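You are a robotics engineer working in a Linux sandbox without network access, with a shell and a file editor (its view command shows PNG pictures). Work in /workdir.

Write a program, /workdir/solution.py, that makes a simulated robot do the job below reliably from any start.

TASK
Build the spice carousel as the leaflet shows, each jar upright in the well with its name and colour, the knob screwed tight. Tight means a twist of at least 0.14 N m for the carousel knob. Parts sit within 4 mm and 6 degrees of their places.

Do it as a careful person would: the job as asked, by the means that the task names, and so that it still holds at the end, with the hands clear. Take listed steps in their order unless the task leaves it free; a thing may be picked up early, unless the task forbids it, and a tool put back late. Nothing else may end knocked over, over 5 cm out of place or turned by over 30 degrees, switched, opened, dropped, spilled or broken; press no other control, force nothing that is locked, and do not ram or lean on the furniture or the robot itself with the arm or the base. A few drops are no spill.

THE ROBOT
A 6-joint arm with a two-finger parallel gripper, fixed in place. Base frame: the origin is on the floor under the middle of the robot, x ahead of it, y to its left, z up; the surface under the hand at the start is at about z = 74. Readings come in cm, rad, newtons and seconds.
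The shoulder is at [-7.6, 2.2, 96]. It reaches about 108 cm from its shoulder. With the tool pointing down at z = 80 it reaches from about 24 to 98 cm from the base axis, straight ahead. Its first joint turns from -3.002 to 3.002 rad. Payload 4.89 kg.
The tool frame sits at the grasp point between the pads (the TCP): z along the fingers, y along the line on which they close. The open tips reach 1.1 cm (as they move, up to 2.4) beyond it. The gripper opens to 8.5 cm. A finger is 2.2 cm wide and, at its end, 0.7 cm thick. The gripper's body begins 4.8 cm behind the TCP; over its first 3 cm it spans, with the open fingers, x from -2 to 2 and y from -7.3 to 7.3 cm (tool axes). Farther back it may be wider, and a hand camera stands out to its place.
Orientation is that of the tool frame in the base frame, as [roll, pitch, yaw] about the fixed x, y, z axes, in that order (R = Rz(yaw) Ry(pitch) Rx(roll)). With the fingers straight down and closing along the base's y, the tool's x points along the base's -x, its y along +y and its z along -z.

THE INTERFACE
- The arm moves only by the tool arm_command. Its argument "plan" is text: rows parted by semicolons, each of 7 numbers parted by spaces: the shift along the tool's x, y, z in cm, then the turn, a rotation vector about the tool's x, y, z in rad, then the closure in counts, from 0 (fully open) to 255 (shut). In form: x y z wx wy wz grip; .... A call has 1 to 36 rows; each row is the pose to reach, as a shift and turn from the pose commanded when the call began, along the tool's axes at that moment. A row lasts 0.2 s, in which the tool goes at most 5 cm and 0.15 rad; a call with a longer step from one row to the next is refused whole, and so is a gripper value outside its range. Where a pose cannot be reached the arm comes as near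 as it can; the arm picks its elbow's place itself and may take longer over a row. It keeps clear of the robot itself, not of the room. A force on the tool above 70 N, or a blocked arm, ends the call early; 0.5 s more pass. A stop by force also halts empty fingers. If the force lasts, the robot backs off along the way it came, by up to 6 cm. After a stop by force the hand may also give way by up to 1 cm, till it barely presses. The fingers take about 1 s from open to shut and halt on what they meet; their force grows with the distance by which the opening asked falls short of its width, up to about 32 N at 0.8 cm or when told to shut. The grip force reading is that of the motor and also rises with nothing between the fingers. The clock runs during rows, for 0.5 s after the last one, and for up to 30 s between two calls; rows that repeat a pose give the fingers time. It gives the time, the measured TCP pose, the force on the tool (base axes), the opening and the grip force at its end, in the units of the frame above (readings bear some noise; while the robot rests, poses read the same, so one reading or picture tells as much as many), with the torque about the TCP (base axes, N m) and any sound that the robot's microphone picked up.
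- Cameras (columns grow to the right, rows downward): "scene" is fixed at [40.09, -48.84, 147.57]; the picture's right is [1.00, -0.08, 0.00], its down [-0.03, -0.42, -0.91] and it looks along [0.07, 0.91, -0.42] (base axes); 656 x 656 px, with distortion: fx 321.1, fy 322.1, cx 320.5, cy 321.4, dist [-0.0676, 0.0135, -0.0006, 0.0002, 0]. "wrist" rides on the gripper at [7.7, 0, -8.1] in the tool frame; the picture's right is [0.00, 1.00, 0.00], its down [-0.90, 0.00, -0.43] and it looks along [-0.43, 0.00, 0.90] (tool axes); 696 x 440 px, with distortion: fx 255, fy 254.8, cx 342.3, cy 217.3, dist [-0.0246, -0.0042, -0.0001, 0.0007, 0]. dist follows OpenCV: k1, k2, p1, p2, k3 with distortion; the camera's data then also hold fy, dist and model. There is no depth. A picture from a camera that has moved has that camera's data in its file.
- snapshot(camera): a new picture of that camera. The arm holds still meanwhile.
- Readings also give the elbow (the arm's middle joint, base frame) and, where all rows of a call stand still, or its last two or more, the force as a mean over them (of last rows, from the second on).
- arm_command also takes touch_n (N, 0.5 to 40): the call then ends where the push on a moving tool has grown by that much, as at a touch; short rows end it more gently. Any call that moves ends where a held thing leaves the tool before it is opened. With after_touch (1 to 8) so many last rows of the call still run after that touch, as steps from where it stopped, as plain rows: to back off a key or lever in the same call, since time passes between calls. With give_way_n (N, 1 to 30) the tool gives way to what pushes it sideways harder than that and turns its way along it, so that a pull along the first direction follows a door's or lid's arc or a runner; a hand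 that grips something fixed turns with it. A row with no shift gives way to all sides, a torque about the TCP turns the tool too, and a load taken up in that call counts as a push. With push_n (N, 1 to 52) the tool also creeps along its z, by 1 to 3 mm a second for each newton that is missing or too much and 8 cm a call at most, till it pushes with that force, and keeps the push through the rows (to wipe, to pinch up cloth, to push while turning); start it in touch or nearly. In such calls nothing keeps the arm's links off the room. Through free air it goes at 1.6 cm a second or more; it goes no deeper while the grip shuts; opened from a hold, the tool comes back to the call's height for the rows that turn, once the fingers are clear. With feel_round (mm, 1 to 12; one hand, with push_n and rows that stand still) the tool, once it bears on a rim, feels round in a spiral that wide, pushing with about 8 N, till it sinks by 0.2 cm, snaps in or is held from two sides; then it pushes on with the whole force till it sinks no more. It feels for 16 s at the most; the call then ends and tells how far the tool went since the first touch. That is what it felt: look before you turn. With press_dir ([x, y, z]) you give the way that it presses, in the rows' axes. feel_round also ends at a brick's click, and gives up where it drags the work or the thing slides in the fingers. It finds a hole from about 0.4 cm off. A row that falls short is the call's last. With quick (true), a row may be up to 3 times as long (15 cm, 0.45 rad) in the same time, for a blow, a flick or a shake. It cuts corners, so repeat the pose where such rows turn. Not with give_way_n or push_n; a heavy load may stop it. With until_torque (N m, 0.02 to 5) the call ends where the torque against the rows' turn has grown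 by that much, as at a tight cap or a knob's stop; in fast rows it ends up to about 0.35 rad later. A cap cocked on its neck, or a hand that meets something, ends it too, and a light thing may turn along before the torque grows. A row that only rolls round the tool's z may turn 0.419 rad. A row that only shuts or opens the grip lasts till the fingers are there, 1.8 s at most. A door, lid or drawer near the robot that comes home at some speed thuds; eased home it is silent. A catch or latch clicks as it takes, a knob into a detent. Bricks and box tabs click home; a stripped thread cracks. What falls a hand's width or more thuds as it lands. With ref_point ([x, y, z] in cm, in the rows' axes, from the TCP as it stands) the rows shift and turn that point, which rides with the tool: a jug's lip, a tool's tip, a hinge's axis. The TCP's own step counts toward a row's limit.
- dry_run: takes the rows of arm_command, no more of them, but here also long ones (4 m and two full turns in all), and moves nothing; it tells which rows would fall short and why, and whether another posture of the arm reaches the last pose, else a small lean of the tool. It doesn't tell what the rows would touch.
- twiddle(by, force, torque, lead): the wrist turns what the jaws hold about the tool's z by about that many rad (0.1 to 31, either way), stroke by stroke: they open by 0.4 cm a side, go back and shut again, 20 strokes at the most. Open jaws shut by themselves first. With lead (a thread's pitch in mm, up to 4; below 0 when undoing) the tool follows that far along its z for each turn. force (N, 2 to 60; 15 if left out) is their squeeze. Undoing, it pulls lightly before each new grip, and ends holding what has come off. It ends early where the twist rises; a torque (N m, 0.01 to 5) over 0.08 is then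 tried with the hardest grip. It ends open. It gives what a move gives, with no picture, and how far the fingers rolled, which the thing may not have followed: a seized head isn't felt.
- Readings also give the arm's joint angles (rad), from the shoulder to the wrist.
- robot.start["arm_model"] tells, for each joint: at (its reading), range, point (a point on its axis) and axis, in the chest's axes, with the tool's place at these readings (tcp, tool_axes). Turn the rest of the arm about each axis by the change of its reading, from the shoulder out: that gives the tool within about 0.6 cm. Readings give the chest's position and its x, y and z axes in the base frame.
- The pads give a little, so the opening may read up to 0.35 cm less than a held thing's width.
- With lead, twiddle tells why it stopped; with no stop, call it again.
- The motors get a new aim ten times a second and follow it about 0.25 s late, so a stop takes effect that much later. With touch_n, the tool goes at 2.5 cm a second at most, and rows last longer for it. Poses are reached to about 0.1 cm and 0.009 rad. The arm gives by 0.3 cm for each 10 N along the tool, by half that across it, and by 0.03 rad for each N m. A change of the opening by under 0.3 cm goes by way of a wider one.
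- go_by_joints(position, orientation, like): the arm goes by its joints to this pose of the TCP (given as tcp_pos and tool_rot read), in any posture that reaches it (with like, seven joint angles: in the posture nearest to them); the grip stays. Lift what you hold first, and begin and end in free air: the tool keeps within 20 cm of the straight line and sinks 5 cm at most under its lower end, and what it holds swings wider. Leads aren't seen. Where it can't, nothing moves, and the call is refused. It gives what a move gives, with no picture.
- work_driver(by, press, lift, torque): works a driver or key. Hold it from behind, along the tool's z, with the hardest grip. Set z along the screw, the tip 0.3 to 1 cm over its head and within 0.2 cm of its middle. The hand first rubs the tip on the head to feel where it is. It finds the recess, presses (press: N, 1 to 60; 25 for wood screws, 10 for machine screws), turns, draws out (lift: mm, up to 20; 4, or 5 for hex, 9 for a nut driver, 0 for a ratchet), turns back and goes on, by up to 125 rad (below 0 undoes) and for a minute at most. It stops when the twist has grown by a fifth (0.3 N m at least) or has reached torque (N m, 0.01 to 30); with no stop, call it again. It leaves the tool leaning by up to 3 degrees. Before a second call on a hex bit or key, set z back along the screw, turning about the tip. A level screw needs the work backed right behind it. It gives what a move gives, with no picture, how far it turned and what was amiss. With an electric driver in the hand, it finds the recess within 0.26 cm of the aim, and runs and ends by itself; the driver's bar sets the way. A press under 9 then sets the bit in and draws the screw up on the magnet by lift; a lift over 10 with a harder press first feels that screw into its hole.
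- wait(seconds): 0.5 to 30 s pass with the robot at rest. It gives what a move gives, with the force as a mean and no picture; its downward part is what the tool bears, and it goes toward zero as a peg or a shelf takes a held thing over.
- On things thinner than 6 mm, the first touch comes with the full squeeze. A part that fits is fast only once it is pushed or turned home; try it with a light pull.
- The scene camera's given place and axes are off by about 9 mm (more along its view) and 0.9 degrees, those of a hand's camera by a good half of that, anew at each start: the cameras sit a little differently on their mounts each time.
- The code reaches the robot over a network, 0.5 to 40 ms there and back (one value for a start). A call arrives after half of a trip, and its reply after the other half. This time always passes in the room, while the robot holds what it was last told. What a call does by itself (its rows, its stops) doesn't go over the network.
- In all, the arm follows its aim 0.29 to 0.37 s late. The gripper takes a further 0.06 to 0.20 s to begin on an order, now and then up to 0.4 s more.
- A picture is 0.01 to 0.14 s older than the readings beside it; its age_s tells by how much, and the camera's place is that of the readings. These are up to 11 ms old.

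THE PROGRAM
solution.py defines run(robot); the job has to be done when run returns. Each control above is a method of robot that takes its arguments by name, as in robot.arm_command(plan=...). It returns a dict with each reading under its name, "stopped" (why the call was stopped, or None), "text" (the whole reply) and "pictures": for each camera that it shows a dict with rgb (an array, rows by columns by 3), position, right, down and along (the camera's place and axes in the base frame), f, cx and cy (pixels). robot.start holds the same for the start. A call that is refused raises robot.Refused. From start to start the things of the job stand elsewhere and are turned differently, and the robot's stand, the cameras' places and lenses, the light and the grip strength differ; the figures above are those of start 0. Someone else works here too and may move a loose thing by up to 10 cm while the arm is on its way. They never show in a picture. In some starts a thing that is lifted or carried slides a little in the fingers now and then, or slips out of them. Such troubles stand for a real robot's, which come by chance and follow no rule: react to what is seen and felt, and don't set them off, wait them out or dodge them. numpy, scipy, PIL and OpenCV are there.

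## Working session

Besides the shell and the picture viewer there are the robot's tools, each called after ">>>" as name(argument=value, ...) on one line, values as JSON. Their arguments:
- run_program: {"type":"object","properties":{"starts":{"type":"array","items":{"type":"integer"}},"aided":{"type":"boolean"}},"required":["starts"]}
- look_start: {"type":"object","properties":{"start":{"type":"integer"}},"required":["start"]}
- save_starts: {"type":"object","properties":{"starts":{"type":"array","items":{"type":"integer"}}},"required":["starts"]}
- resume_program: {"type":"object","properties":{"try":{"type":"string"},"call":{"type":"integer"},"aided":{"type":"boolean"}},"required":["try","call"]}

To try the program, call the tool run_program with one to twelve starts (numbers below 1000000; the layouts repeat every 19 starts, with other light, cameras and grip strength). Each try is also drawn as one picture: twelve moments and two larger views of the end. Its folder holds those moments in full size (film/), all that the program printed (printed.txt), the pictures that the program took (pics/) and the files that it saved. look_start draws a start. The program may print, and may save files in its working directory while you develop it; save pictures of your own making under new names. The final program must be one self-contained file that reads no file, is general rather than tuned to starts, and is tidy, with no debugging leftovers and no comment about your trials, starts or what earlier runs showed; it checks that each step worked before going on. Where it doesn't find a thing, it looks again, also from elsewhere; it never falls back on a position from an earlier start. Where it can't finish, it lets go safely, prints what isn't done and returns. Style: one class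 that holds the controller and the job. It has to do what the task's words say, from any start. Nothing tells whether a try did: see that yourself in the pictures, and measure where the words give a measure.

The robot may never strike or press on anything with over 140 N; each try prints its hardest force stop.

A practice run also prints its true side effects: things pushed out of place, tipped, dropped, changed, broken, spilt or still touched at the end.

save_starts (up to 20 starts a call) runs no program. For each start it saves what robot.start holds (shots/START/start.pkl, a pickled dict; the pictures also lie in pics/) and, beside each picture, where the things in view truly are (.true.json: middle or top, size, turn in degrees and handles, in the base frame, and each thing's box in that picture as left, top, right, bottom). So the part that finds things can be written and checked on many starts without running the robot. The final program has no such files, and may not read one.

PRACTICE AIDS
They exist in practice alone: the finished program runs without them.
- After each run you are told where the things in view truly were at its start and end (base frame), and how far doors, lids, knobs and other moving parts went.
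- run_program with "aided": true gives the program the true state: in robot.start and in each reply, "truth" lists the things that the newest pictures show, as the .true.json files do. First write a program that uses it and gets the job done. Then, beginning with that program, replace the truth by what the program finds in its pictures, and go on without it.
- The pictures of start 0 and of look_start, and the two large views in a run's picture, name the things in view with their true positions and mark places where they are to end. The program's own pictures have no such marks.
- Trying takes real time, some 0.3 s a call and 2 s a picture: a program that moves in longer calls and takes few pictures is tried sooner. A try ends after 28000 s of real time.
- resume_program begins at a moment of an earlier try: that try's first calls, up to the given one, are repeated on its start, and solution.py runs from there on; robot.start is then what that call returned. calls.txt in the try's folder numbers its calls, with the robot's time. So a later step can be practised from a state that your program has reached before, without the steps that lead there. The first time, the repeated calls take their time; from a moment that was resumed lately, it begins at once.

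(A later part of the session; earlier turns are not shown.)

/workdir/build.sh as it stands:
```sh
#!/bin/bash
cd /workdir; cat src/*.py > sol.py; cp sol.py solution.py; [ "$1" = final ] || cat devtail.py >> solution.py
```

```bash
cd /workdir && cat src/01_shapes.py src/65_track.py src/70_hand.py
```

```text
# All parts are turned shapes. solids and sides: (radius, from height, to height), the first for bulk and the
# second for visible flanks. rims: (radius, height, the face it bounds: 1 top, 2 rounded top, -1 bottom, 0 none).
# holes: the same for the mouths of bores. paint: the same for circles that show the part's colour. width: between
# the pads. holds: (awkwardness, height on the axis, how far up the pads from the fingertips that point lies).
WELL_CIRCLE, WELL_RADIUS, WELL_FLOOR, TIER_THICKNESS = 5.7, 2.16, 0.4, 1.55
SHAPES = {
    "foot": Record(solids=[(6.8, 0, 1.2), (3.0, 1.2, 1.7), (0.5, 1.7, 20)], sides=[(0.5, 2.4, 17.5)],
                   rims=[(6.76, 1.17, 1), (6.8, 0.1, -1)], holes=[], paint=[]),
    "tier": Record(solids=[(8.4, 0, TIER_THICKNESS), (1.4, TIER_THICKNESS, 4.2)], sides=[(1.4, 1.8, 4.0)],
                   rims=[(8.36, 1.5, 1), (8.38, 0.07, -1), (1.37, 4.14, 1)], holes=[(0.63, 4.14, 1)], paint=[],
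                   width=2.8, holds=[(0, 3.1, 0.8)]),
    "jar": Record(solids=[(2, 0, 7.2)], sides=[(2.02, 1.7, 4.1), (2, 5.6, 7)], holes=[],
                  rims=[(1.95, 7.16, 1), (2, 5.46, 0), (2.02, 4.2, 0), (2.02, 1.56, 0), (1.9, 0.2, -1)],
                  paint=[(1.5, 7.2, 1), (2, 6.3, 0), (2.02, 2.2, 0)],
                  width=4.0, holds=[(0, 5.6, 1.9), (0.2, 6.2, 1.0), (0.3, 3.6, 1.2), (0.8, 2.0, 1.2), (1.5, 1.1, 0.5),
                                    (1.5, 2.4, 0.5), (1.5, 6.2, 0.5), (1.5, 3.6, 0.5)]),
    "spacer": Record(solids=[(1.22, 0, 7)], sides=[(1.22, 0.3, 6.7)], paint=[],
                     rims=[(1.2, 6.98, 1), (1.2, 0.02, -1)], holes=[(0.64, 7, 1), (0.64, 0, -1)],
                     width=2.4, holds=[(0, 5.8, 1.0), (0.4, 6.3, 0.5), (0.5, 4.0, 0.3)]),
    "knob": Record(solids=[(1.35, 0, 0.7), (0.9, 0.7, 4.7), (1.7, 4.7, 6.6)], holes=[],
                   sides=[(0.9, 1.4, 3.9), (1.7, 5.1, 6.3)], paint=[(1.1, 6.6, 1), (1.7, 5.7, 0), (0.9, 2.6, 0)],
                   rims=[(1.66, 6.44, 2), (1.68, 4.9, -1), (1.35, 0.08, -1)],
                   width=3.4, holds=[(0, 5.7, 1.1), (0.5, 5.7, 0.5)]),
    "bearing": Record(solids=[(1.7, 0, 1.4)], sides=[(1.7, 0.2, 1.2)], paint=[(1.2, 1.4, 1), (1.7, 0.7, 0)],
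                      rims=[(1.66, 1.36, 1), (1.66, 0.04, -1)], holes=[(0.64, 1.4, 1), (0.64, 0, -1)],
                      width=3.4, holds=[(0, 0.9, 0.5), (0.15, 1.1, 0.45)]),
}

# The tiers' wells as on the leaflet, anticlockwise from the front, and the colours of things from above in a
# light that shows the board as BOARD_COLOUR.
WELLS = {"walnut tier": ["garlic", "pepper", "thyme", "sage", "mint", "rosemary"],
         "bamboo tier": ["sumac", "juniper", "paprika", "cumin", "turmeric", "cloves"]}
KINDS = {"foot": "foot", "bearing": "bearing", "spacer": "spacer", "knob": "knob",
         **{tier: "tier" for tier in WELLS}, **{jar: "jar" for jars in WELLS.values() for jar in jars}}
STACK = {"foot": 0, "bearing": 1.8, "walnut tier": 3.2, "spacer": 7.4, "bamboo tier": 14.4, "knob": 18.6}
STEPS = [["bearing"], ["walnut tier"], WELLS["walnut tier"], ["spacer"], ["bamboo tier"], WELLS["bamboo tier"], ["knob"]]
BOARD_COLOUR = (162, 142, 115)
COLOURS = {"garlic": (227, 236, 238), "pepper": (49, 52, 54), "thyme": (65, 140, 76), "sage": (144, 152, 159),
           "mint": (53, 161, 162), "rosemary": (119, 80, 175), "sumac": (220, 150, 188),
           "juniper": (52, 101, 195), "paprika": (193, 56, 53), "cumin": (216, 127, 38),
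           "turmeric": (224, 207, 54), "cloves": (112, 74, 47), "bearing": (150, 120, 45), "knob": (45, 47, 50)}

    # ------------------------------------------------------------------ keeping track

    def survey(self):
        """Finds the board, calibrates the camera over it, and finds the parts and what stands round them."""
        self.find_board()
        views = self.look_over_board()
        middle = self.to_world(self.board, np.array([-20.0, 0, 0]))
        views += self.look([(middle, 36, self.bearing(middle) + yaw, slant)
                            for yaw, slant in ((2.6, 0), (1.3, 0.45), (0, -0.4), (-1.3, 0.45), (-2.6, 0))])
        self.calibrate(views)
        self.measure_board(views)
        self.find(views)
        self.find_missing()
        self.map_clutter(views)
        self.refine_mount(views + self.look_round(middle, 22))
        for part in self.loose():
            if part.pose[2, 2] < UPRIGHT:
                self.look_closer(part)

    def look_closer(self, part):
        views = self.look_round(self.middle(part), 26)
        del self.parts[part.name]
        self.find(views)
        self.parts.setdefault(part.name, part)

    def look_round(self, point, distance):
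        return self.look([(point, distance, self.bearing(point) + yaw, slant)
                          for yaw, slant in ((-1.2, 0.45), (-0.6, 0.0), (0, 0.45), (1.2, 0.45), (0.6, -0.3))])

    def find_missing(self):
        """Looks all over the board and round it for the parts whose places are not known."""
        for twist in (0.6, -0.6):
            if self.missing():
                views = self.look_over_board(twist)
                self.forget_moved(views)
                self.find(views)
        if self.missing():
            raise self.Trouble("cannot find " + ", ".join(self.missing()))

    def follow(self, part, views):
        """Fits a part anew close to where it was. Returns whether it is there."""
        turn = 0.05 * (part.shape.kind == "tier")
        if part.name in self.fitted[1:]:
            spread, axes = np.array([0.15, 0.15, 0.02, 0.03, 0.03, turn]), np.eye(3)
        elif part.pose[2, 2] > 0.9999:
            spread, axes = np.array([0.15, 0.15, 0.01, 0, 0, turn]), np.eye(3)
        else:
            axes = part.pose[:3, :3]
            tilts = 0.03 * (abs(axes[2, :2]) ** 2 + 0.1 + (part.shape.height < 5))
            spread = np.r_[0.15 - 0.13 * abs(axes[2]), tilts, turn]
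        before = part.pose
        for boldness in (0, 1, 3) if views else ():
            part.pose = before
            if boldness:
                self.search(part, views, boldness * spread, axes)
            self.refine(part, views, spread, axes)
            if self.agreement(part, views)[0] > 0.5:
                return True
        part.pose = before
        return False

    def follow_carousel(self, views):
        """Notes how the top tier has tilted and turned, and whether the whole carousel has been shifted."""
        landmark, foot = self.parts[self.landmark()], self.parts["foot"]
        rod, place = foot.pose, self.place_of(landmark.name)[:3, 3]
        landmark.pose = self.shifted(landmark.pose, place - landmark.pose[:3, 3])
        if self.agreement(landmark, views)[1] > 0.2 and not self.follow(landmark, views):
            self.parts = {name: part for name, part in self.parts.items() if name not in self.fitted}
            raise self.Trouble("the carousel is not where it was")
        shift = (landmark.pose[:3, 3] - place) * (1, 1, 0)
        self.restack(self.shifted(rod, shift) if np.linalg.norm(shift) > 0.3 else rod)

    def restack(self, foot):
        """Derives the poses of the fitted parts from those of the foot and the top tier."""
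        for name in self.fitted:
            if name == "foot" or name != self.landmark():
                pose = foot if name == "foot" else self.place_of(name)
                self.parts[name] = Record(name=name, shape=self.shapes[KINDS[name]], pose=pose)

    def forget_moved(self, views):
        """Forgets the loose parts that the pictures should show and do not."""
        for part in self.loose():
            near = [view for view in self.best_views(self.middle(part), views, 4)
                    if np.linalg.norm(self.middle(part) - view.pose[:3, 3]) < (32 if len(views) == 1 else 50)]
            agreement, amount = self.agreement(part, near)
            if amount > 0.35 and agreement < (0.25 if len(near) == 1 else 0.4) and not self.follow(part, near):
                del self.parts[part.name]

    def is_home(self, part, views):
        """Whether the pictures show the part at its place."""
        place = self.place_of(part.name)
        if not self.follow(part, views):
            return False
        shift, turn = self.step(place, part.pose)
        angle = np.linalg.norm(turn if part.shape.kind == "tier" else part.pose[:3, 2] - place[:3, 2])
        return np.linalg.norm(shift) < 0.4 and angle < np.radians(5)

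    def held_pose(self):
        return self.tool @ np.linalg.inv(self.grip)

    def holds(self):
        """Whether the opening is that of the part that should be in the hand."""
        return abs(self.width + 0.1 - self.span(self.held.shape, self.grip)) < 0.45

    def gauge_held(self, view):
        """Checks how the part sits between the pads, and takes note if it has slid or swung."""
        part = self.held
        part.pose = expected = self.held_pose()
        middle, axes = self.middle(part), self.tool[:3, :3]
        fits = []
        for boldness in (0, 1, 2, 4):
            part.pose = expected
            if boldness:
                self.search(part, [view], boldness * np.array([0.2, 0.02, 0.2, 0.003, 0.06, 0.01]), axes)
            self.refine(part, [view], (0.1, 0.05, 0.1, 0.005, 0.03, 0.02), axes)
            fits.append((self.agreement(part, [view])[0] - 0.02 * boldness, part.pose))
            if fits[-1][0] > 0.7:
                break
        agreement, part.pose = max(fits, key=lambda fit: fit[0])
        shift, ray = self.middle(part) - middle, self.unit(middle - view.pose[:3, 3])
        swing = np.linalg.norm(self.step(expected, part.pose)[1][:3 if part.shape.kind == "tier" else 2])
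        unmoved = np.linalg.norm(shift - 0.6 * (shift @ ray) * ray) < 0.13 and swing < 0.12 / part.shape.size
        if unmoved or agreement < 0.4:
            part.pose = expected
        self.grip = np.linalg.inv(part.pose) @ self.tool
        if not self.holds():
            raise self.Trouble(f"the {part.name} is not in the hand")

    # ------------------------------------------------------------------ handling

    def confirm(self, part, views):
        """Adds a picture to the views, and checks by it that the part and its neighbours are still there."""
        views.append(self.snap())
        self.forget_moved(views[-1:])
        if self.missing() or not (self.follow(part, views[-1:]) and self.follow(part, views)):
            raise self.Trouble("the parts are not where they were")

    def edge_past(self, tool, span):
        """When a finger beside the part has met something, narrows the fingers and goes on down."""
        if self.tool[2, 3] < tool[2, 3] + 1.6:
            self.line(self.shifted(self.aim, 0.2 * UP))
            self.set_opening(span + 0.45)
            self.line(tool, 0.15, touch_n=4)
        if self.tool[2, 3] > tool[2, 3] + 0.7:
            raise self.Trouble("something is in the way of the fingers")

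    def take(self, plan):
        """Comes down on the part, looking at it on the way, grips it and lifts it."""
        part = plan.part
        grip = np.linalg.inv(part.pose) @ plan.tool
        rise, span = self.rise(part.shape, part.pose), self.span(part.shape, grip)
        self.opening = self.opening_for(plan, span)
        self.travel(self.above(plan.tool, rise))
        views = []
        self.confirm(part, views)
        self.require(self.line(self.above(part.pose @ grip, 3.0), 1.0, touch_n=6))
        self.confirm(part, views)
        if self.line(part.pose @ grip, 0.4, touch_n=4):
            self.edge_past(part.pose @ grip, span)
        self.set_opening(0.0)
        part.pose = self.shifted(part.pose, -self.to_local(self.tool, self.middle(part))[1] * self.tool[:3, 1])
        self.held, self.grip, self.taken_from = part, np.linalg.inv(part.pose) @ self.tool, part.pose
        if not self.holds():
            raise self.Trouble(f"the fingers did not close on the {part.name}")
        gripping = self.aim
        self.require(self.line(self.above(gripping, 3.0), 0.5, touch_n=12))
        self.require(self.line(self.above(gripping, max(rise, 3.0)), 1.5))

    def carry(self, goal, final):
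        """Brings the held part to just above its goal. Returns the tool's height once the part is down."""
        part = self.held
        self.gauge_held(self.snap())
        tools, costs = self.rate(part, goal, self.grip)
        if final and part.shape.kind == "tier":
            costs[1:] = np.inf
        if final and part.name == "knob":
            costs += self.joints(tools)[0][:, 5]
        if np.isinf(costs.min()):
            raise self.Trouble(f"the {part.name} cannot be put down as it sits in the hand")
        roll = np.linalg.inv(goal) @ tools[costs.argmin()] @ np.linalg.inv(self.grip)
        rise = self.rise(part.shape, goal)
        height = rise - 0.7 if final and part.name in STACK else 1.8
        self.travel(self.above(goal @ roll @ self.grip, rise))
        self.require(self.line(self.shifted(goal @ roll @ self.grip, height * UP), 1.0, touch_n=6))
        view = self.snap()
        self.gauge_held(view)
        if final:
            self.follow_carousel([view])
            goal = self.place_of(part.name)
        self.require(self.line(self.shifted(goal @ roll @ self.grip, height * UP), 0.1, touch_n=6))
        return (goal @ roll @ self.grip)[2, 3]

    def sink(self, height, stride, touch):
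        """Straight down to this height, or to a touch. Returns whether there was one."""
        return bool(self.line(self.shifted(self.aim, (height - self.aim[2, 3]) * UP), stride, touch_n=touch))

    def insert(self, seat, slack):
        """Lowers the held part until it bears with the tool at this height, feeling its way where it catches."""
        for attempt in range(6):
            way = self.aim[2, 3] - seat
            if way < 1.2 or not self.sink(seat + 0.4, min(way / 8, 0.5), 7):
                self.sink(seat - 0.6, 0.06, 6 if attempt else 3)
            if self.tool[2, 3] - seat > max(slack, way - 0.1):
                self.command([self.aim] * 3, push_n=9, feel_round=4, press_dir=(-self.aim[2, :3]).tolist())
                self.aim = self.tool.copy()
            if not self.holds():
                break
            if self.tool[2, 3] <= seat + slack:
                return
        raise self.Trouble(f"the {self.held.name} does not go down")

    def let_go(self):
        """Opens the fingers and draws the hand up into free air. Returns a picture taken on the way."""
        part, releasing = self.held, self.aim
        part.pose = self.held_pose()
        self.set_opening(self.span(part.shape, self.grip) + LEAST_PLAY)
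        self.held = None
        self.require(self.line(self.above(releasing, 3.5), 0.8))
        view = self.snap()
        self.require(self.line(self.above(releasing, max(self.rise(part.shape, part.pose), 4.0)), 2.0))
        return view

    def turn_tier_back(self):
        """Turns the tier, by the held jar in its well, to face as on the leaflet if it has crept round."""
        tier = self.parts[self.landmark()]
        place = self.place_of(tier.name)
        crept = self.step(place, tier.pose)[1] * UP
        if abs(crept[2]) > np.radians(2):
            back = place @ self.pose(turn=-crept) @ np.linalg.inv(place)
            if not self.line(self.shifted(back @ self.aim, 0.05 * UP), 0.06, touch_n=4):
                tier.pose = back @ tier.pose

    def set_aside(self, goal):
        """Puts the held part down on a free place."""
        part = self.held
        seat = self.carry(goal, False)
        if not self.sink(seat + 0.5, 0.25, 5):
            self.sink(seat - 1.0, 0.08, 3)
        if self.tool[2, 3] > seat + 1.0:
            raise self.Trouble(f"something is under the {part.name}")
        views = [self.let_go()]
        part.pose = goal @ self.pose(turn=self.step(goal, part.pose)[1] * UP * (part.shape.kind == "tier"))
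        if not self.follow(part, views):
            raise self.Trouble(f"the {part.name} did not stay where it was put")

    def put_home(self):
        """Puts the held part at its place and checks that it is there."""
        part = self.held
        seat = self.carry(self.place_of(part.name), True)
        if part.name == "knob":
            self.screw(seat)
        else:
            self.insert(seat, 0.6)
        if part.shape.kind == "jar":
            self.turn_tier_back()
        views = [self.let_go()]
        self.follow_carousel(views)
        part.pose = self.place_of(part.name)
        if not self.is_home(part, views):
            raise self.Trouble(f"the {part.name} does not sit at its place")
        self.fitted.append(part.name)

    def twiddle(self, turn):
        """Turns the knob stroke by stroke. Returns whether it came to be tight."""
        self.read(self.robot.twiddle(by=turn, lead=np.sign(turn).item() * THREAD_PITCH_MM,
                                     torque=KNOB_TORQUE * (1 if turn > 0 else 2)))
        self.aim = self.tool.copy()
        return "torque asked for" in (self.reply["stopped"] or "")

    def screw(self, seat):
        """Starts the held knob on its thread and screws it tight. One that jams on the way is taken off again."""
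        knob = self.held
        self.insert(seat + THREAD_TRAVEL, 0.22)
        for _ in range(2):
            self.command(self.aim @ self.pose(turn=np.linspace(0.2, 2.4, 12)[:, None] * UP), push_n=5, until_torque=0.15)
            self.aim = self.tool.copy()
        if not self.line(self.shifted(self.aim, 0.6 * UP), 0.05, touch_n=3):
            raise self.Trouble("the knob did not take the thread")
        tight = any(self.twiddle(20) for _ in range(5)) and self.twiddle(2)
        knob.pose = place = self.place_of("knob")
        views = [self.snap()]
        self.search(knob, views, (0.03, 0.03, 0.5, 0, 0, 0))
        self.refine(knob, views, (0.03, 0.03, 0.2, 0, 0, 0))
        self.grip = np.linalg.inv(knob.pose) @ self.tool
        if not tight or knob.pose[2, 3] > place[2, 3] + 0.45:
            for _ in range(4):
                self.twiddle(-20)
                if self.holds():
                    break
            raise self.Trouble("the knob does not screw home")
```

```bash
cd /workdir && cat src/45_find.py src/60_plan.py; cat devtail.py; cat rep.sh
```

```text
    # ------------------------------------------------------------------ colours

    def colour_on(self, part, views, radius, centre, face):
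        """The colour along a circle on the part as if lit from above, and how much of the circle is seen."""
        ring = self.heading(np.arange(0, 2 * np.pi, 0.3))
        points = self.to_world(part.pose, radius * ring + centre)
        normals = (ring * (face == 0) + face * UP) @ part.pose[:3, :3].T
        samples = []
        for view in views:
            pixels = self.project(view, points)
            seen = np.sum(self.unit(view.pose[:3, 3] - points) * normals, 1) * self.sample(view.free, pixels) > 0.3
            seen &= ~self.hidden(points, view, self.in_front_of(part, view))
            samples += list((self.sample(view.rgb, pixels) / (0.68 + 0.32 * normals[:, 2:]))[seen])
        return np.median(samples or [np.zeros(3)], 0) * self.gain, min(len(samples) / len(ring), 1)

    @staticmethod
    def colour_gap(seen, expected):
        """How unlike two colours are; brightness counts for less than hue."""
        gap = np.log((seen + 30) / (np.array(expected) + 30))
        return np.linalg.norm(gap - 0.5 * gap.mean(-1, keepdims=True), axis=-1)

    def name_by_colour(self, part, views):
        """Notes how far the part's colours are off for each name. Gives it the best name, and returns that gap."""
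        names = [name for name, kind in KINDS.items() if kind == part.shape.kind]
        if part.shape.kind == "tier":
            seen = np.array([self.colour_on(part, views[:4], 1.3, self.well_place(k, 1.35), 1)[0] for k in range(6)])
            gaps = np.array([[self.colour_gap(np.roll(seen, -k, 0) / WELL_SHADE, [COLOURS[jar] for jar in WELLS[name]]).mean()
                              for name in names] for k in range(6)])
            part.pose = part.pose @ self.pose(turn=gaps.min(1).argmin() * np.pi / 3 * UP)
            gaps = gaps.min(0)
        elif part.shape.paint:
            seen, amount = map(np.array, zip(*(self.colour_on(part, views, r, h * UP, face)
                                               for r, h, face in part.shape.paint)))
            gaps = [np.average(self.colour_gap(seen, COLOURS[name]), weights=amount + 1e-3) for name in names]
        else:
            gaps = [0.0]
        part.name, part.colour_gaps = names[np.argmin(gaps)], dict(zip(names, gaps))
        return min(gaps)

    # ------------------------------------------------------------------ finding parts

    def edge_plan(self, views, height):
        """The edges that the pictures agree on at this height over the board, seen from above."""
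        frame = self.shifted(self.board, height * UP)
        total, amount = 0.0, 0.3
        for view in views:
            pixels = self.plan_view(view, frame, SEARCH_HALF, PLAN_CELL)
            steepness = self.steepness(view, frame, pixels.shape[:2], PLAN_CELL)
            weight = (self.sample(view.free, pixels) * steepness ** 3)[..., None]
            total = total + weight * self.edge_field(self.sample(view.tone, pixels))
            amount = amount + weight
        return total / amount

    def guesses(self, plan_at, shape, tilt, ground):
        """Poses in which a part that rests this high over the board and is tilted so may be, best first."""
        yaws = np.arange(0, 60, 3) if shape.kind == "tier" else np.arange(0, 360, 10 / max(np.sin(tilt), 0.01))
        poses = self.pose(turn=np.radians(yaws)[:, None] * UP) @ self.pose(turn=(0, tilt, 0))
        poses = poses @ self.pose(-shape.height / 2 * UP)
        poses = self.shifted(poses, (ground - self.to_world(poses[0], shape.skin)[:, 2].min()) * UP)
        half = int(max(shape.radius, 4.5) / PLAN_CELL) + 3
        above = Record(pose=self.pose((0, 0, 1000), (np.pi, 0, 0)), dist=np.zeros(5),
                       lens=np.array([[1000 / PLAN_CELL, 0, half], [0, -1000 / PLAN_CELL, half]]),
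                       free=np.ones((2 * half + 1,) * 2, np.float32))
        fits = []
        for pose, points, pixels, normals, weight in zip(poses, *self.outline(shape, poses, above)):
            if tilt == 0:
                weight = weight * (abs(points[:, 2] - points[0, 2]) < 0.5)
            plan = plan_at(0.35 * round(np.average(points[:, 2], weights=weight) / 0.35))
            x, y = normals.T
            sideways = abs(normals @ pose[:2, 1]) > 0.8
            halves = np.zeros((2,) + plan.shape[:2], np.float32)
            for fit, share in zip(halves, (weight * sideways, weight * ~sideways)):
                for channel, value in enumerate((x * x - y * y, 2 * x * y)):
                    kernel = np.zeros_like(above.free)
                    np.add.at(kernel, tuple(pixels.round().astype(int).T[::-1]), value * share / share.sum())
                    fit += cv2.filter2D(plan[..., channel], -1, cv2.GaussianBlur(kernel, (0, 0), 0.9))
            fits.append(np.sqrt(np.maximum(halves, 0).prod(0)))
        which, fit = np.argmax(fits, 0), np.max(fits, 0)
        peaks = np.argwhere((fit == maximum_filter(fit, int(1.5 / PLAN_CELL))) & (fit > 0.03))
        return [self.board @ self.shifted(poses[which[tuple(peak)]], self.cell_position(peak, fit.shape, PLAN_CELL))
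                for peak in peaks[np.argsort(-fit[tuple(peaks.T)])[:400]]]

    def distance_to(self, parts, points):
        """From each point to the nearest of the parts; below zero inside one."""
        least = np.full(points.shape[:-1], 99.0)
        for part in parts:
            local = self.to_local(part.pose, points)
            away = np.hypot(local[..., 0], local[..., 1])
            for radius, low, high in part.shape.solids:
                beside, over = away - radius, abs(local[..., 2] - (low + high) / 2) - (high - low) / 2
                outside = np.hypot(np.maximum(beside, 0), np.maximum(over, 0))
                least = np.minimum(least, outside + np.minimum(np.maximum(beside, over), 0))
        return least

    def has_room(self, part):
        least = 0.5 * min(part.shape.radius, part.shape.height / 2)
        return self.distance_to(self.others(part), self.middle(part)) > least

    def likeness(self, part, views):
        """How sure it is, by outline and colour, that the part is what and where it is taken to be."""
        agreement, amount = self.agreement(part, views)
        sunk = max(TABLE_Z - 0.3 - self.to_world(part.pose, part.shape.skin)[:, 2].min(), 0)
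        return agreement * min(amount / 0.5, 1) - 0.6 * max(self.name_by_colour(part, views) - 0.2, 0) - 0.3 * sunk

    def candidates(self, plan_at, views, shape, tilt, ground, names):
        """The best guesses for one way of resting, fitted to the pictures and rated."""
        parts = (Record(shape=shape, pose=pose) for pose in self.guesses(plan_at, shape, tilt, ground))
        count = len(names) + (30 if tilt and shape.paint else 3)
        for part in itertools.islice(filter(self.has_room, parts), count):
            near = self.best_views(self.middle(part), views, 6 if tilt else 9)
            if len(near) < 2 or self.name_by_colour(part, near) > 0.6:
                continue
            if tilt == 0:
                self.refine(part, near, (0.3, 0.3, 0.3, 0, 0, 0.05 * (shape.kind == "tier")))
                yield self.likeness(part, near), part
            elif min(part.colour_gaps[name] for name in names) < part.colour_gaps[part.name] + 0.08:
                for part in [Record(shape=shape, pose=pose) for pose in (part.pose, self.upended(part)) * 2]:
                    self.search(part, near, (0.3, 0.3, 0.5, 0.15, 0.15, 0.1))
                    self.refine(part, near, (0.3, 0.3, 0.3, 0.1, 0.1, 0.1))
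                    yield self.likeness(part, near), part

    def upended(self, part):
        return part.pose @ self.pose(part.shape.height * UP, (np.pi, 0, 0))

    def admit(self, part, peers):
        """Adds a part to the known ones, if it and its newly found peers can each get a name that suits its colour."""
        if part.shape.holes and part.pose[2, 2] < 0:
            part.pose = self.upended(part)
        group = peers + [part]
        names = [peer.name for peer in peers] + [name for name in self.missing() if name in part.colour_gaps]
        excess = np.array([[one.colour_gaps[name] - min(one.colour_gaps.values()) for name in names] for one in group])
        rows, columns = linear_sum_assignment(excess)
        if len(rows) == len(group) and excess[rows, columns].max() < 0.08:
            peers.append(part)
            for one, column in zip(group, columns):
                one.name = names[column]
                self.parts[one.name] = one

    def find(self, views):
        """Adds to the known parts the missing ones that the pictures show, standing or not."""
        plan_at = functools.lru_cache(None)(functools.partial(self.edge_plan, views))
        rated, found = ({kind: [] for kind in SHAPES} for _ in range(2))
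        for (stances, enough), (kind, shape) in itertools.product(STANCES if views else [], self.shapes.items()):
            names = [name for name in self.missing() if KINDS[name] == kind]
            for tilt, ground in stances:
                if names and (tilt == 0 or kind not in ("foot", "tier")):
                    rated[kind] += self.candidates(plan_at, views, shape, np.radians(tilt), ground, names)
            for likeness, part in sorted(rated[kind], key=lambda entry: -entry[0]):
                if names and likeness > enough and self.parts.get(part.name) is not part and self.has_room(part):
                    self.admit(part, found[kind])

    def landmark(self):
        """The part by which the carousel is located: the foot or, once there is one, the top tier."""
        return [name for name in self.fitted if KINDS[name] in ("foot", "tier")][-1]

    def missing(self):
        return [name for name in KINDS if name not in self.parts and (name not in self.fitted or name == self.landmark())]

    # ------------------------------------------------------------------ planning

    def grip_on(self, shape, lean, hold):
        """The tool's pose in the frame of a part that it holds across the axis."""
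        height, inset = hold
        toward_low_corner = 0.4 * np.sin(2 * lean) * (shape.height < 5)
        pad = np.array([toward_low_corner, 0, self.tip_reach(shape.width) - inset])
        return self.pointing_down(height * UP, 0.0, lean) @ self.pose(-pad)

    def grips_on(self, shape):
        """All ways to hold a part, as (awkwardness, grip), the easiest first. A jar can also be held by its ends."""
        grips = [(penalty, self.grip_on(shape, lean, hold)) for penalty, *hold in shape.holds for lean in LEANS]
        if shape.kind == "jar":
            pad = self.pose((1.2 - self.tip_reach(shape.height)) * UP)
            grips += [(1.5, self.pose(shape.height / 2 * UP, (turn, 0, 0)) @ pad) for turn in (np.pi / 2, -np.pi / 2)]
        return grips

    @staticmethod
    def span(shape, grip):
        """The distance between the pads in this grip."""
        return shape.height if abs(grip[2, 1]) > 0.7 else shape.width

    def rise(self, shape, pose):
        """How far a part has to go up from this pose to be in free air."""
        foot = self.parts["foot"]
        lowest = self.to_local(foot.pose, self.to_world(pose, shape.skin))[:, 2].min()
        away = np.linalg.norm(self.to_local(foot.pose, pose[:3, 3])[:2])
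        return foot.shape.height + 1.2 - lowest if away < 1 else 8.5 - min(lowest, 0)

    def above(self, tools, height):
        """Tool poses drawn up by this height, at first along the pads' faces."""
        across = tools[..., :3, 1]
        return self.shifted(tools, height * UP - min(height, 3.5) * across[..., 2:] * across)

    def rate(self, part, pose, grip):
        """The tool poses all round the axis of the part at this pose, and how awkward each is."""
        rolls = np.radians(np.arange(0, 360, 10 if pose[2, 2] > 0.99 else 3))
        tools = pose @ self.pose(turn=rolls[:, None] * UP) @ grip
        rise = self.rise(part.shape, pose)
        joints, spare = self.joints(tools)
        tilt = np.arccos(np.clip(-tools[:, 2, 2], -1, 1))
        costs = 2 * tilt ** 2 + 4 * tools[:, 2, 1] ** 2 + 0.5 * np.exp(-np.maximum(spare, 0))
        costs += 0.03 * abs(joints[:, 5] - self.joints(self.aim)[0][5])
        usable = (tilt < 1.15) & self.reachable(tools) & self.reachable(self.above(tools, rise))
        for share, weight in ((0, 1.0), (0.35, 0.3), (1, 0.3)):
            if usable.any():
                bulk = self.bulk(self.above(tools[usable], share * rise), self.span(part.shape, grip) + LEAST_PLAY)
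                gaps = self.gaps(bulk, self.others(part))
                costs[usable] += weight * np.exp(-2 * np.maximum(gaps, 0)).sum(1)
                usable[usable] = gaps.min(1) > 0.12
        return tools, np.where(usable, costs, np.inf)

    def plan(self, part, goals, grips=None):
        """The least awkward way to take the part and put it at one of the goals, given as (cost, pose)."""
        best = Record(part=part, cost=np.inf)
        for penalty, grip in grips or self.grips_on(part.shape):
            if penalty > best.cost:
                break
            tools, taking = self.rate(part, part.pose, grip)
            for cost, goal in goals:
                if penalty + cost + taking.min() < best.cost:
                    putting = self.rate(part, goal, grip)[1]
                    total = penalty + cost + taking + (putting if part.shape.kind == "tier" else putting.min())
                    if total.min() < best.cost:
                        best = Record(part=part, cost=total.min(), tool=tools[total.argmin()], goal=goal, final=False)
        return best

    def opening_for(self, plan, span):
        """How wide to come down on the part: wide where there is room, less so off the board."""
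        on_board = (abs(self.to_local(self.board, self.middle(plan.part))[:2]) < BOARD_HALF).all()
        openings = span + np.linspace(LEAST_PLAY, 2.0 if on_board else 1.2, 3)
        gaps = [self.gaps(self.bulk(plan.tool[None], opening), self.others(plan.part)) for opening in openings]
        return openings[np.argmin([np.exp(-3 * gap).sum() for gap in gaps] - 0.2 * openings)]

    def place_of(self, name):
        """Where the part belongs."""
        for tier, jars in WELLS.items():
            if name in jars:
                return self.parts[tier].pose @ self.pose(self.well_place(jars.index(name)))
        return self.shifted(self.board, self.parts["foot"].pose[:3, 3] + STACK[name] * UP - self.board[:3, 3])

    def free_spots(self, part):
        """Roomy places within easy reach where the part can stand on the board, as (cost, pose)."""
        margin = part.shape.radius + 3
        x, y = np.meshgrid(*(np.arange(margin - half, half - margin, 1.0) for half in BOARD_HALF))
        points = self.to_world(self.board, np.c_[x.ravel(), y.ravel(), np.zeros(x.size)])
        room = np.minimum(self.distance_to(self.parts.values(), points + UP),
                          np.linalg.norm(points - self.parts["foot"].pose[:3, 3], axis=1) - 11) - part.shape.radius
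        reach = np.linalg.norm((points - self.base)[:, :2], axis=1)
        costs = np.where(room > 2, 3 / (2 + abs(room)), np.inf) + 0.04 * np.maximum(abs(reach - 65) - 15, 0)
        costs += 0.005 * np.linalg.norm(points - self.middle(part), axis=1)
        spots = []
        while len(spots) < 8 and np.isfinite(costs.min()):
            point = points[costs.argmin()]
            spots.append((costs.min(), self.shifted(self.board, point - self.board[:3, 3])))
            costs[np.linalg.norm(points - point, axis=1) < 7] = np.inf
        return spots

    def free_beds(self, part):
        """Places where the part can lie and be stood up from, as (cost, pose)."""
        beds = []
        grips = [self.grip_on(part.shape, lean, part.shape.holds[-1][1:]) for lean in (-0.85, 0.85)]
        lying = self.pose(part.shape.radius * UP, (0, np.pi / 2, 0)) @ self.pose(-part.shape.height / 2 * UP)
        for (cost, spot), yaw in itertools.product(self.free_spots(part)[:4], np.arange(0, 2 * np.pi, np.pi / 4)):
            bed = spot @ self.pose(turn=yaw * UP) @ lying
            beds.append((3 + cost + min(self.rate(part, bed, grip)[1].min() for grip in grips), bed))
        return sorted(beds, key=lambda bed: bed[0])[:16]

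    def plan_stopover(self, part):
        """A plan to stand the part on a free spot or, where that is too awkward, to lay it on a bed."""
        plan = self.plan(part, self.free_spots(part))
        if plan.cost < 6 or part.pose[2, 2] > 0.8:
            return plan
        return min(plan, self.plan(part, self.free_beds(part)), key=lambda plan: plan.cost)

    def plan_move(self, part):
        """A plan to bring the part to its place, or to a stopover if it is not upright or that makes it much easier."""
        if part.pose[2, 2] < UPRIGHT:
            return self.plan_stopover(part)
        goal = [(0, self.place_of(part.name))]
        grips = [(penalty, grip) for penalty, grip in self.grips_on(part.shape) if part.name != "knob" or grip[2, 2] < -0.999]
        direct = self.plan(part, goal, grips)
        direct.final = True
        if direct.cost < 3:
            return direct
        stopover = self.plan_stopover(part)
        here, part.pose = part.pose, goal[0][1]
        unavoidable = self.plan(part, goal, grips).cost
        part.pose = here
        return stopover if stopover.cost + unavoidable + 0.5 < direct.cost else direct

    def gets_shut_off(self, part):
        """Whether the upper tier, once it is on and full, would be in the way of taking the part."""
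        upper = Record(solids=[(self.shapes["tier"].radius, 0, 7.6)], height=7.6, size=self.shapes["tier"].size)
        parts, self.parts = self.parts, {name: self.parts[name] for name in self.fitted}
        now = self.plan(part, [(0, part.pose)]).cost
        self.parts["bamboo tier"] = Record(shape=upper, pose=self.place_of("bamboo tier"))
        later = self.plan(part, [(0, part.pose)]).cost
        self.parts = parts
        return later > now + 2

    def loose(self):
        return [part for part in self.parts.values() if part.name not in self.fitted and part is not self.held]

    def next_plan(self, step):
        """What to move next for this step: first what would be in the way or shut off, then the step's parts."""
        loose = self.loose()
        small = [part for part in loose if part.shape.kind != "tier"]
        first = []
        if step == ["walnut tier"]:
            rod = self.parts["foot"].pose[:2, 3]
            first = [part for part in loose if part.name not in step and np.linalg.norm(
                self.to_world(part.pose, part.shape.skin)[:, :2] - rod, axis=1).min() < self.shapes["tier"].radius + 0.4]
        if step == ["spacer"]:
            first = [part for part in small if part.name not in step and self.gets_shut_off(part)]
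        due = sorted((part for part in loose if part.name in step),
                     key=lambda part: -np.linalg.norm(self.place_of(part.name)[:3, 3] - self.base))
        wanted = first or due
        neighbours = sorted((part for part in small if 0 < self.distance_to(wanted, self.middle(part)) < 10),
                            key=lambda part: self.distance_to(wanted, self.middle(part)))
        for plan in itertools.chain(map(self.plan_stopover if first else self.plan_move, wanted),
                                    map(self.plan_stopover, neighbours)):
            if np.isfinite(plan.cost):
                return plan
        raise self.Trouble(f"there is no way to take the {wanted[0].name}")


# ---- dev wrapper
import pickle as _pk, time as _tm, traceback as _tb
np.set_printoptions(precision=2,suppress=True,linewidth=200)
_F=open('trace.txt','w')
def _p(*a): print(*a,file=_F,flush=True)
class _Rob:
    def __init__(s,r): s.r=r;s.start=r.start;s.Refused=r.Refused;s.n=0
    def __getattr__(s,k):
        def f(**kw):
            o=getattr(s.r,k)(**kw);s.n+=1
            if k!='snapshot':
                _p(f"  #{s.n} {k[:4]}",kw.get('plan','').count(';')+1,{a:b for a,b in kw.items() if a not in('plan','press_dir')} or '','t',o['time_s'],o['tcp_pos'],'F',o['contact_force'],'w',o['grip_width'],(o['stopped'] or '').replace('the force on the tool changed by as much as was asked','TOUCH').split('; the commanded')[0])
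                if k=='twiddle' or 'feel_round' in kw or 'sound' in o['text'] or 'heard' in o['text']: _p('     TEXT',[l for l in o['text'].split('\n') if l.split(':')[0] not in ('time_s','tcp_pos','tool_rot','contact_force','grip_width','gripper_force','joint angles','elbow','chest position','chest axes','moment','stopped','mean force') and 'joints allow' not in l])
            return o
        return f
class _Dev(SpiceCarousel):
    log=[];T={}
    def snap(self):
        r=self.robot.snapshot(camera="wrist"); p=r["pictures"]["wrist"]
        self.T={t['name']:t for t in r.get('truth') or []}
        q=dict(p);q['rgb']=cv2.imencode('.jpg',np.asarray(p['rgb']),[1,97,7,0x111111])[1]
        self.log.append(dict(pic=q,tool=self.tool,width=self.width,truth=r.get('truth'),board=self.board,mount=self.mount,gain=self.gain,call=self.robot.n,
            parts={n:(x.pose,n in self.fitted) for n,x in self.parts.items()},held=self.held and self.held.name,grip=self.grip))
        _p(f"  #{self.robot.n} snap {len(self.log)-1}")
        return self.view_of(p)
    def command(self,poses,**k):
        r=super().command(poses,**k);_F.seek(_F.tell()-1);_p(' off',self.tool[:3,3]-poses[-1][:3,3],f"{np.degrees(np.linalg.norm(self.step(self.tool,poses[-1])[1])):.1f}");return r
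    def err(self,part,views):
        t=[t for k,t in self.T.items() if part.name in k];a,m=self.agreement(part,views)
        return f"{part.name} a{a:.2f} m{m:.2f} at {self.middle(part)} tilt {np.degrees(np.arccos(min(part.pose[2,2],1))):.1f}"+(f" yaw {np.degrees(np.arctan2(part.pose[1,0],part.pose[0,0])):.1f}" if 'tier' in part.name else '')+(f" err {self.middle(part)-t[0]['centre']} T{t[0]['tilt']}" if t else '')
    def follow(self,part,views,*a,**k):
        r=super().follow(part,views,*a,**k);_p('    follow',r,self.err(part,views));return r
    def gauge_held(self,view):
        g=np.linalg.inv(self.grip)
        try: return super().gauge_held(view)
        finally:
            h=np.linalg.inv(self.grip);_p('    gauge',self.err(self.held,[view]),'d',h[:3,3]-g[:3,3],np.degrees(h[:3,2]-g[:3,2]))
    def take(self,plan):
        part=plan.part
        g=np.linalg.inv(part.pose)@plan.tool
        _p('TAKE',part.name,f"cost {plan.cost:.1f} lean {np.degrees(np.arccos(np.clip(-g[2,2],-1,1))):.0f} tilt {np.degrees(np.arccos(min(1,-plan.tool[2,2]))):.0f} goal {plan.goal[:3,3]} {plan.goal[:3,2]} {'' if plan.final else 'STOPOVER'} span {self.span(part.shape,g)}");return super().take(plan)
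    def find(self,views,*a,**k):
        m=self.missing();r=super().find(views,*a,**k)
        _p('FIND',[(n,round(float(self.agreement(self.parts[n],self.best_views(self.middle(self.parts[n]),views))[0]),2),self.middle(self.parts[n]).round(1).tolist(),round(float(self.parts[n].pose[2,2]),2)) for n in m if n in self.parts],'missing',self.missing());return r
    class Trouble(Exception):
        def __init__(s,m): super().__init__(m);_p('TROUBLE',m)
def run(robot):
    c=_Dev(_Rob(robot));t=_tm.time()
    try: c.run()
    except Exception: _p(_tb.format_exc());print(_tb.format_exc()[-400:])
    finally: _pk.dump(c.log,open('log.pkl','wb'));_p('END real',round(_tm.time()-t),'cpu',round(_tm.process_time()))
#!/bin/bash
# rep.sh RUN : one line per start
for d in runs/$1_start*; do echo "${d#runs/} $(tail -1 $d/trace.txt | cut -c5-) takes $(grep -c ^TAKE $d/trace.txt) feel $(grep -c "feel_round" $d/trace.txt) slid $(grep gauge $d/trace.txt | grep -vc 'd \[ *-\?0\. *-\?0\. *-\?0\.\]')"; awk '/^TAKE/{p=$2} /^  #/{n=$1} /^TROUBLE/{$1="";sub(/stopped in row [0-9]*: /,"");print "    ",p,n,substr($0,1,45)} /Error/{print}' $d/trace.txt; done
```

```bash
cd /workdir && ./build.sh && python -c "import sol" && tail -3 solution.py | cut -c1-100
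```

```text
    try: c.run()
    except Exception: _p(_tb.format_exc());print(_tb.format_exc()[-400:])
    finally: _pk.dump(c.log,open('log.pkl','wb'));_p('END real',round(_tm.time()-t),'cpu',round(_tm.
```

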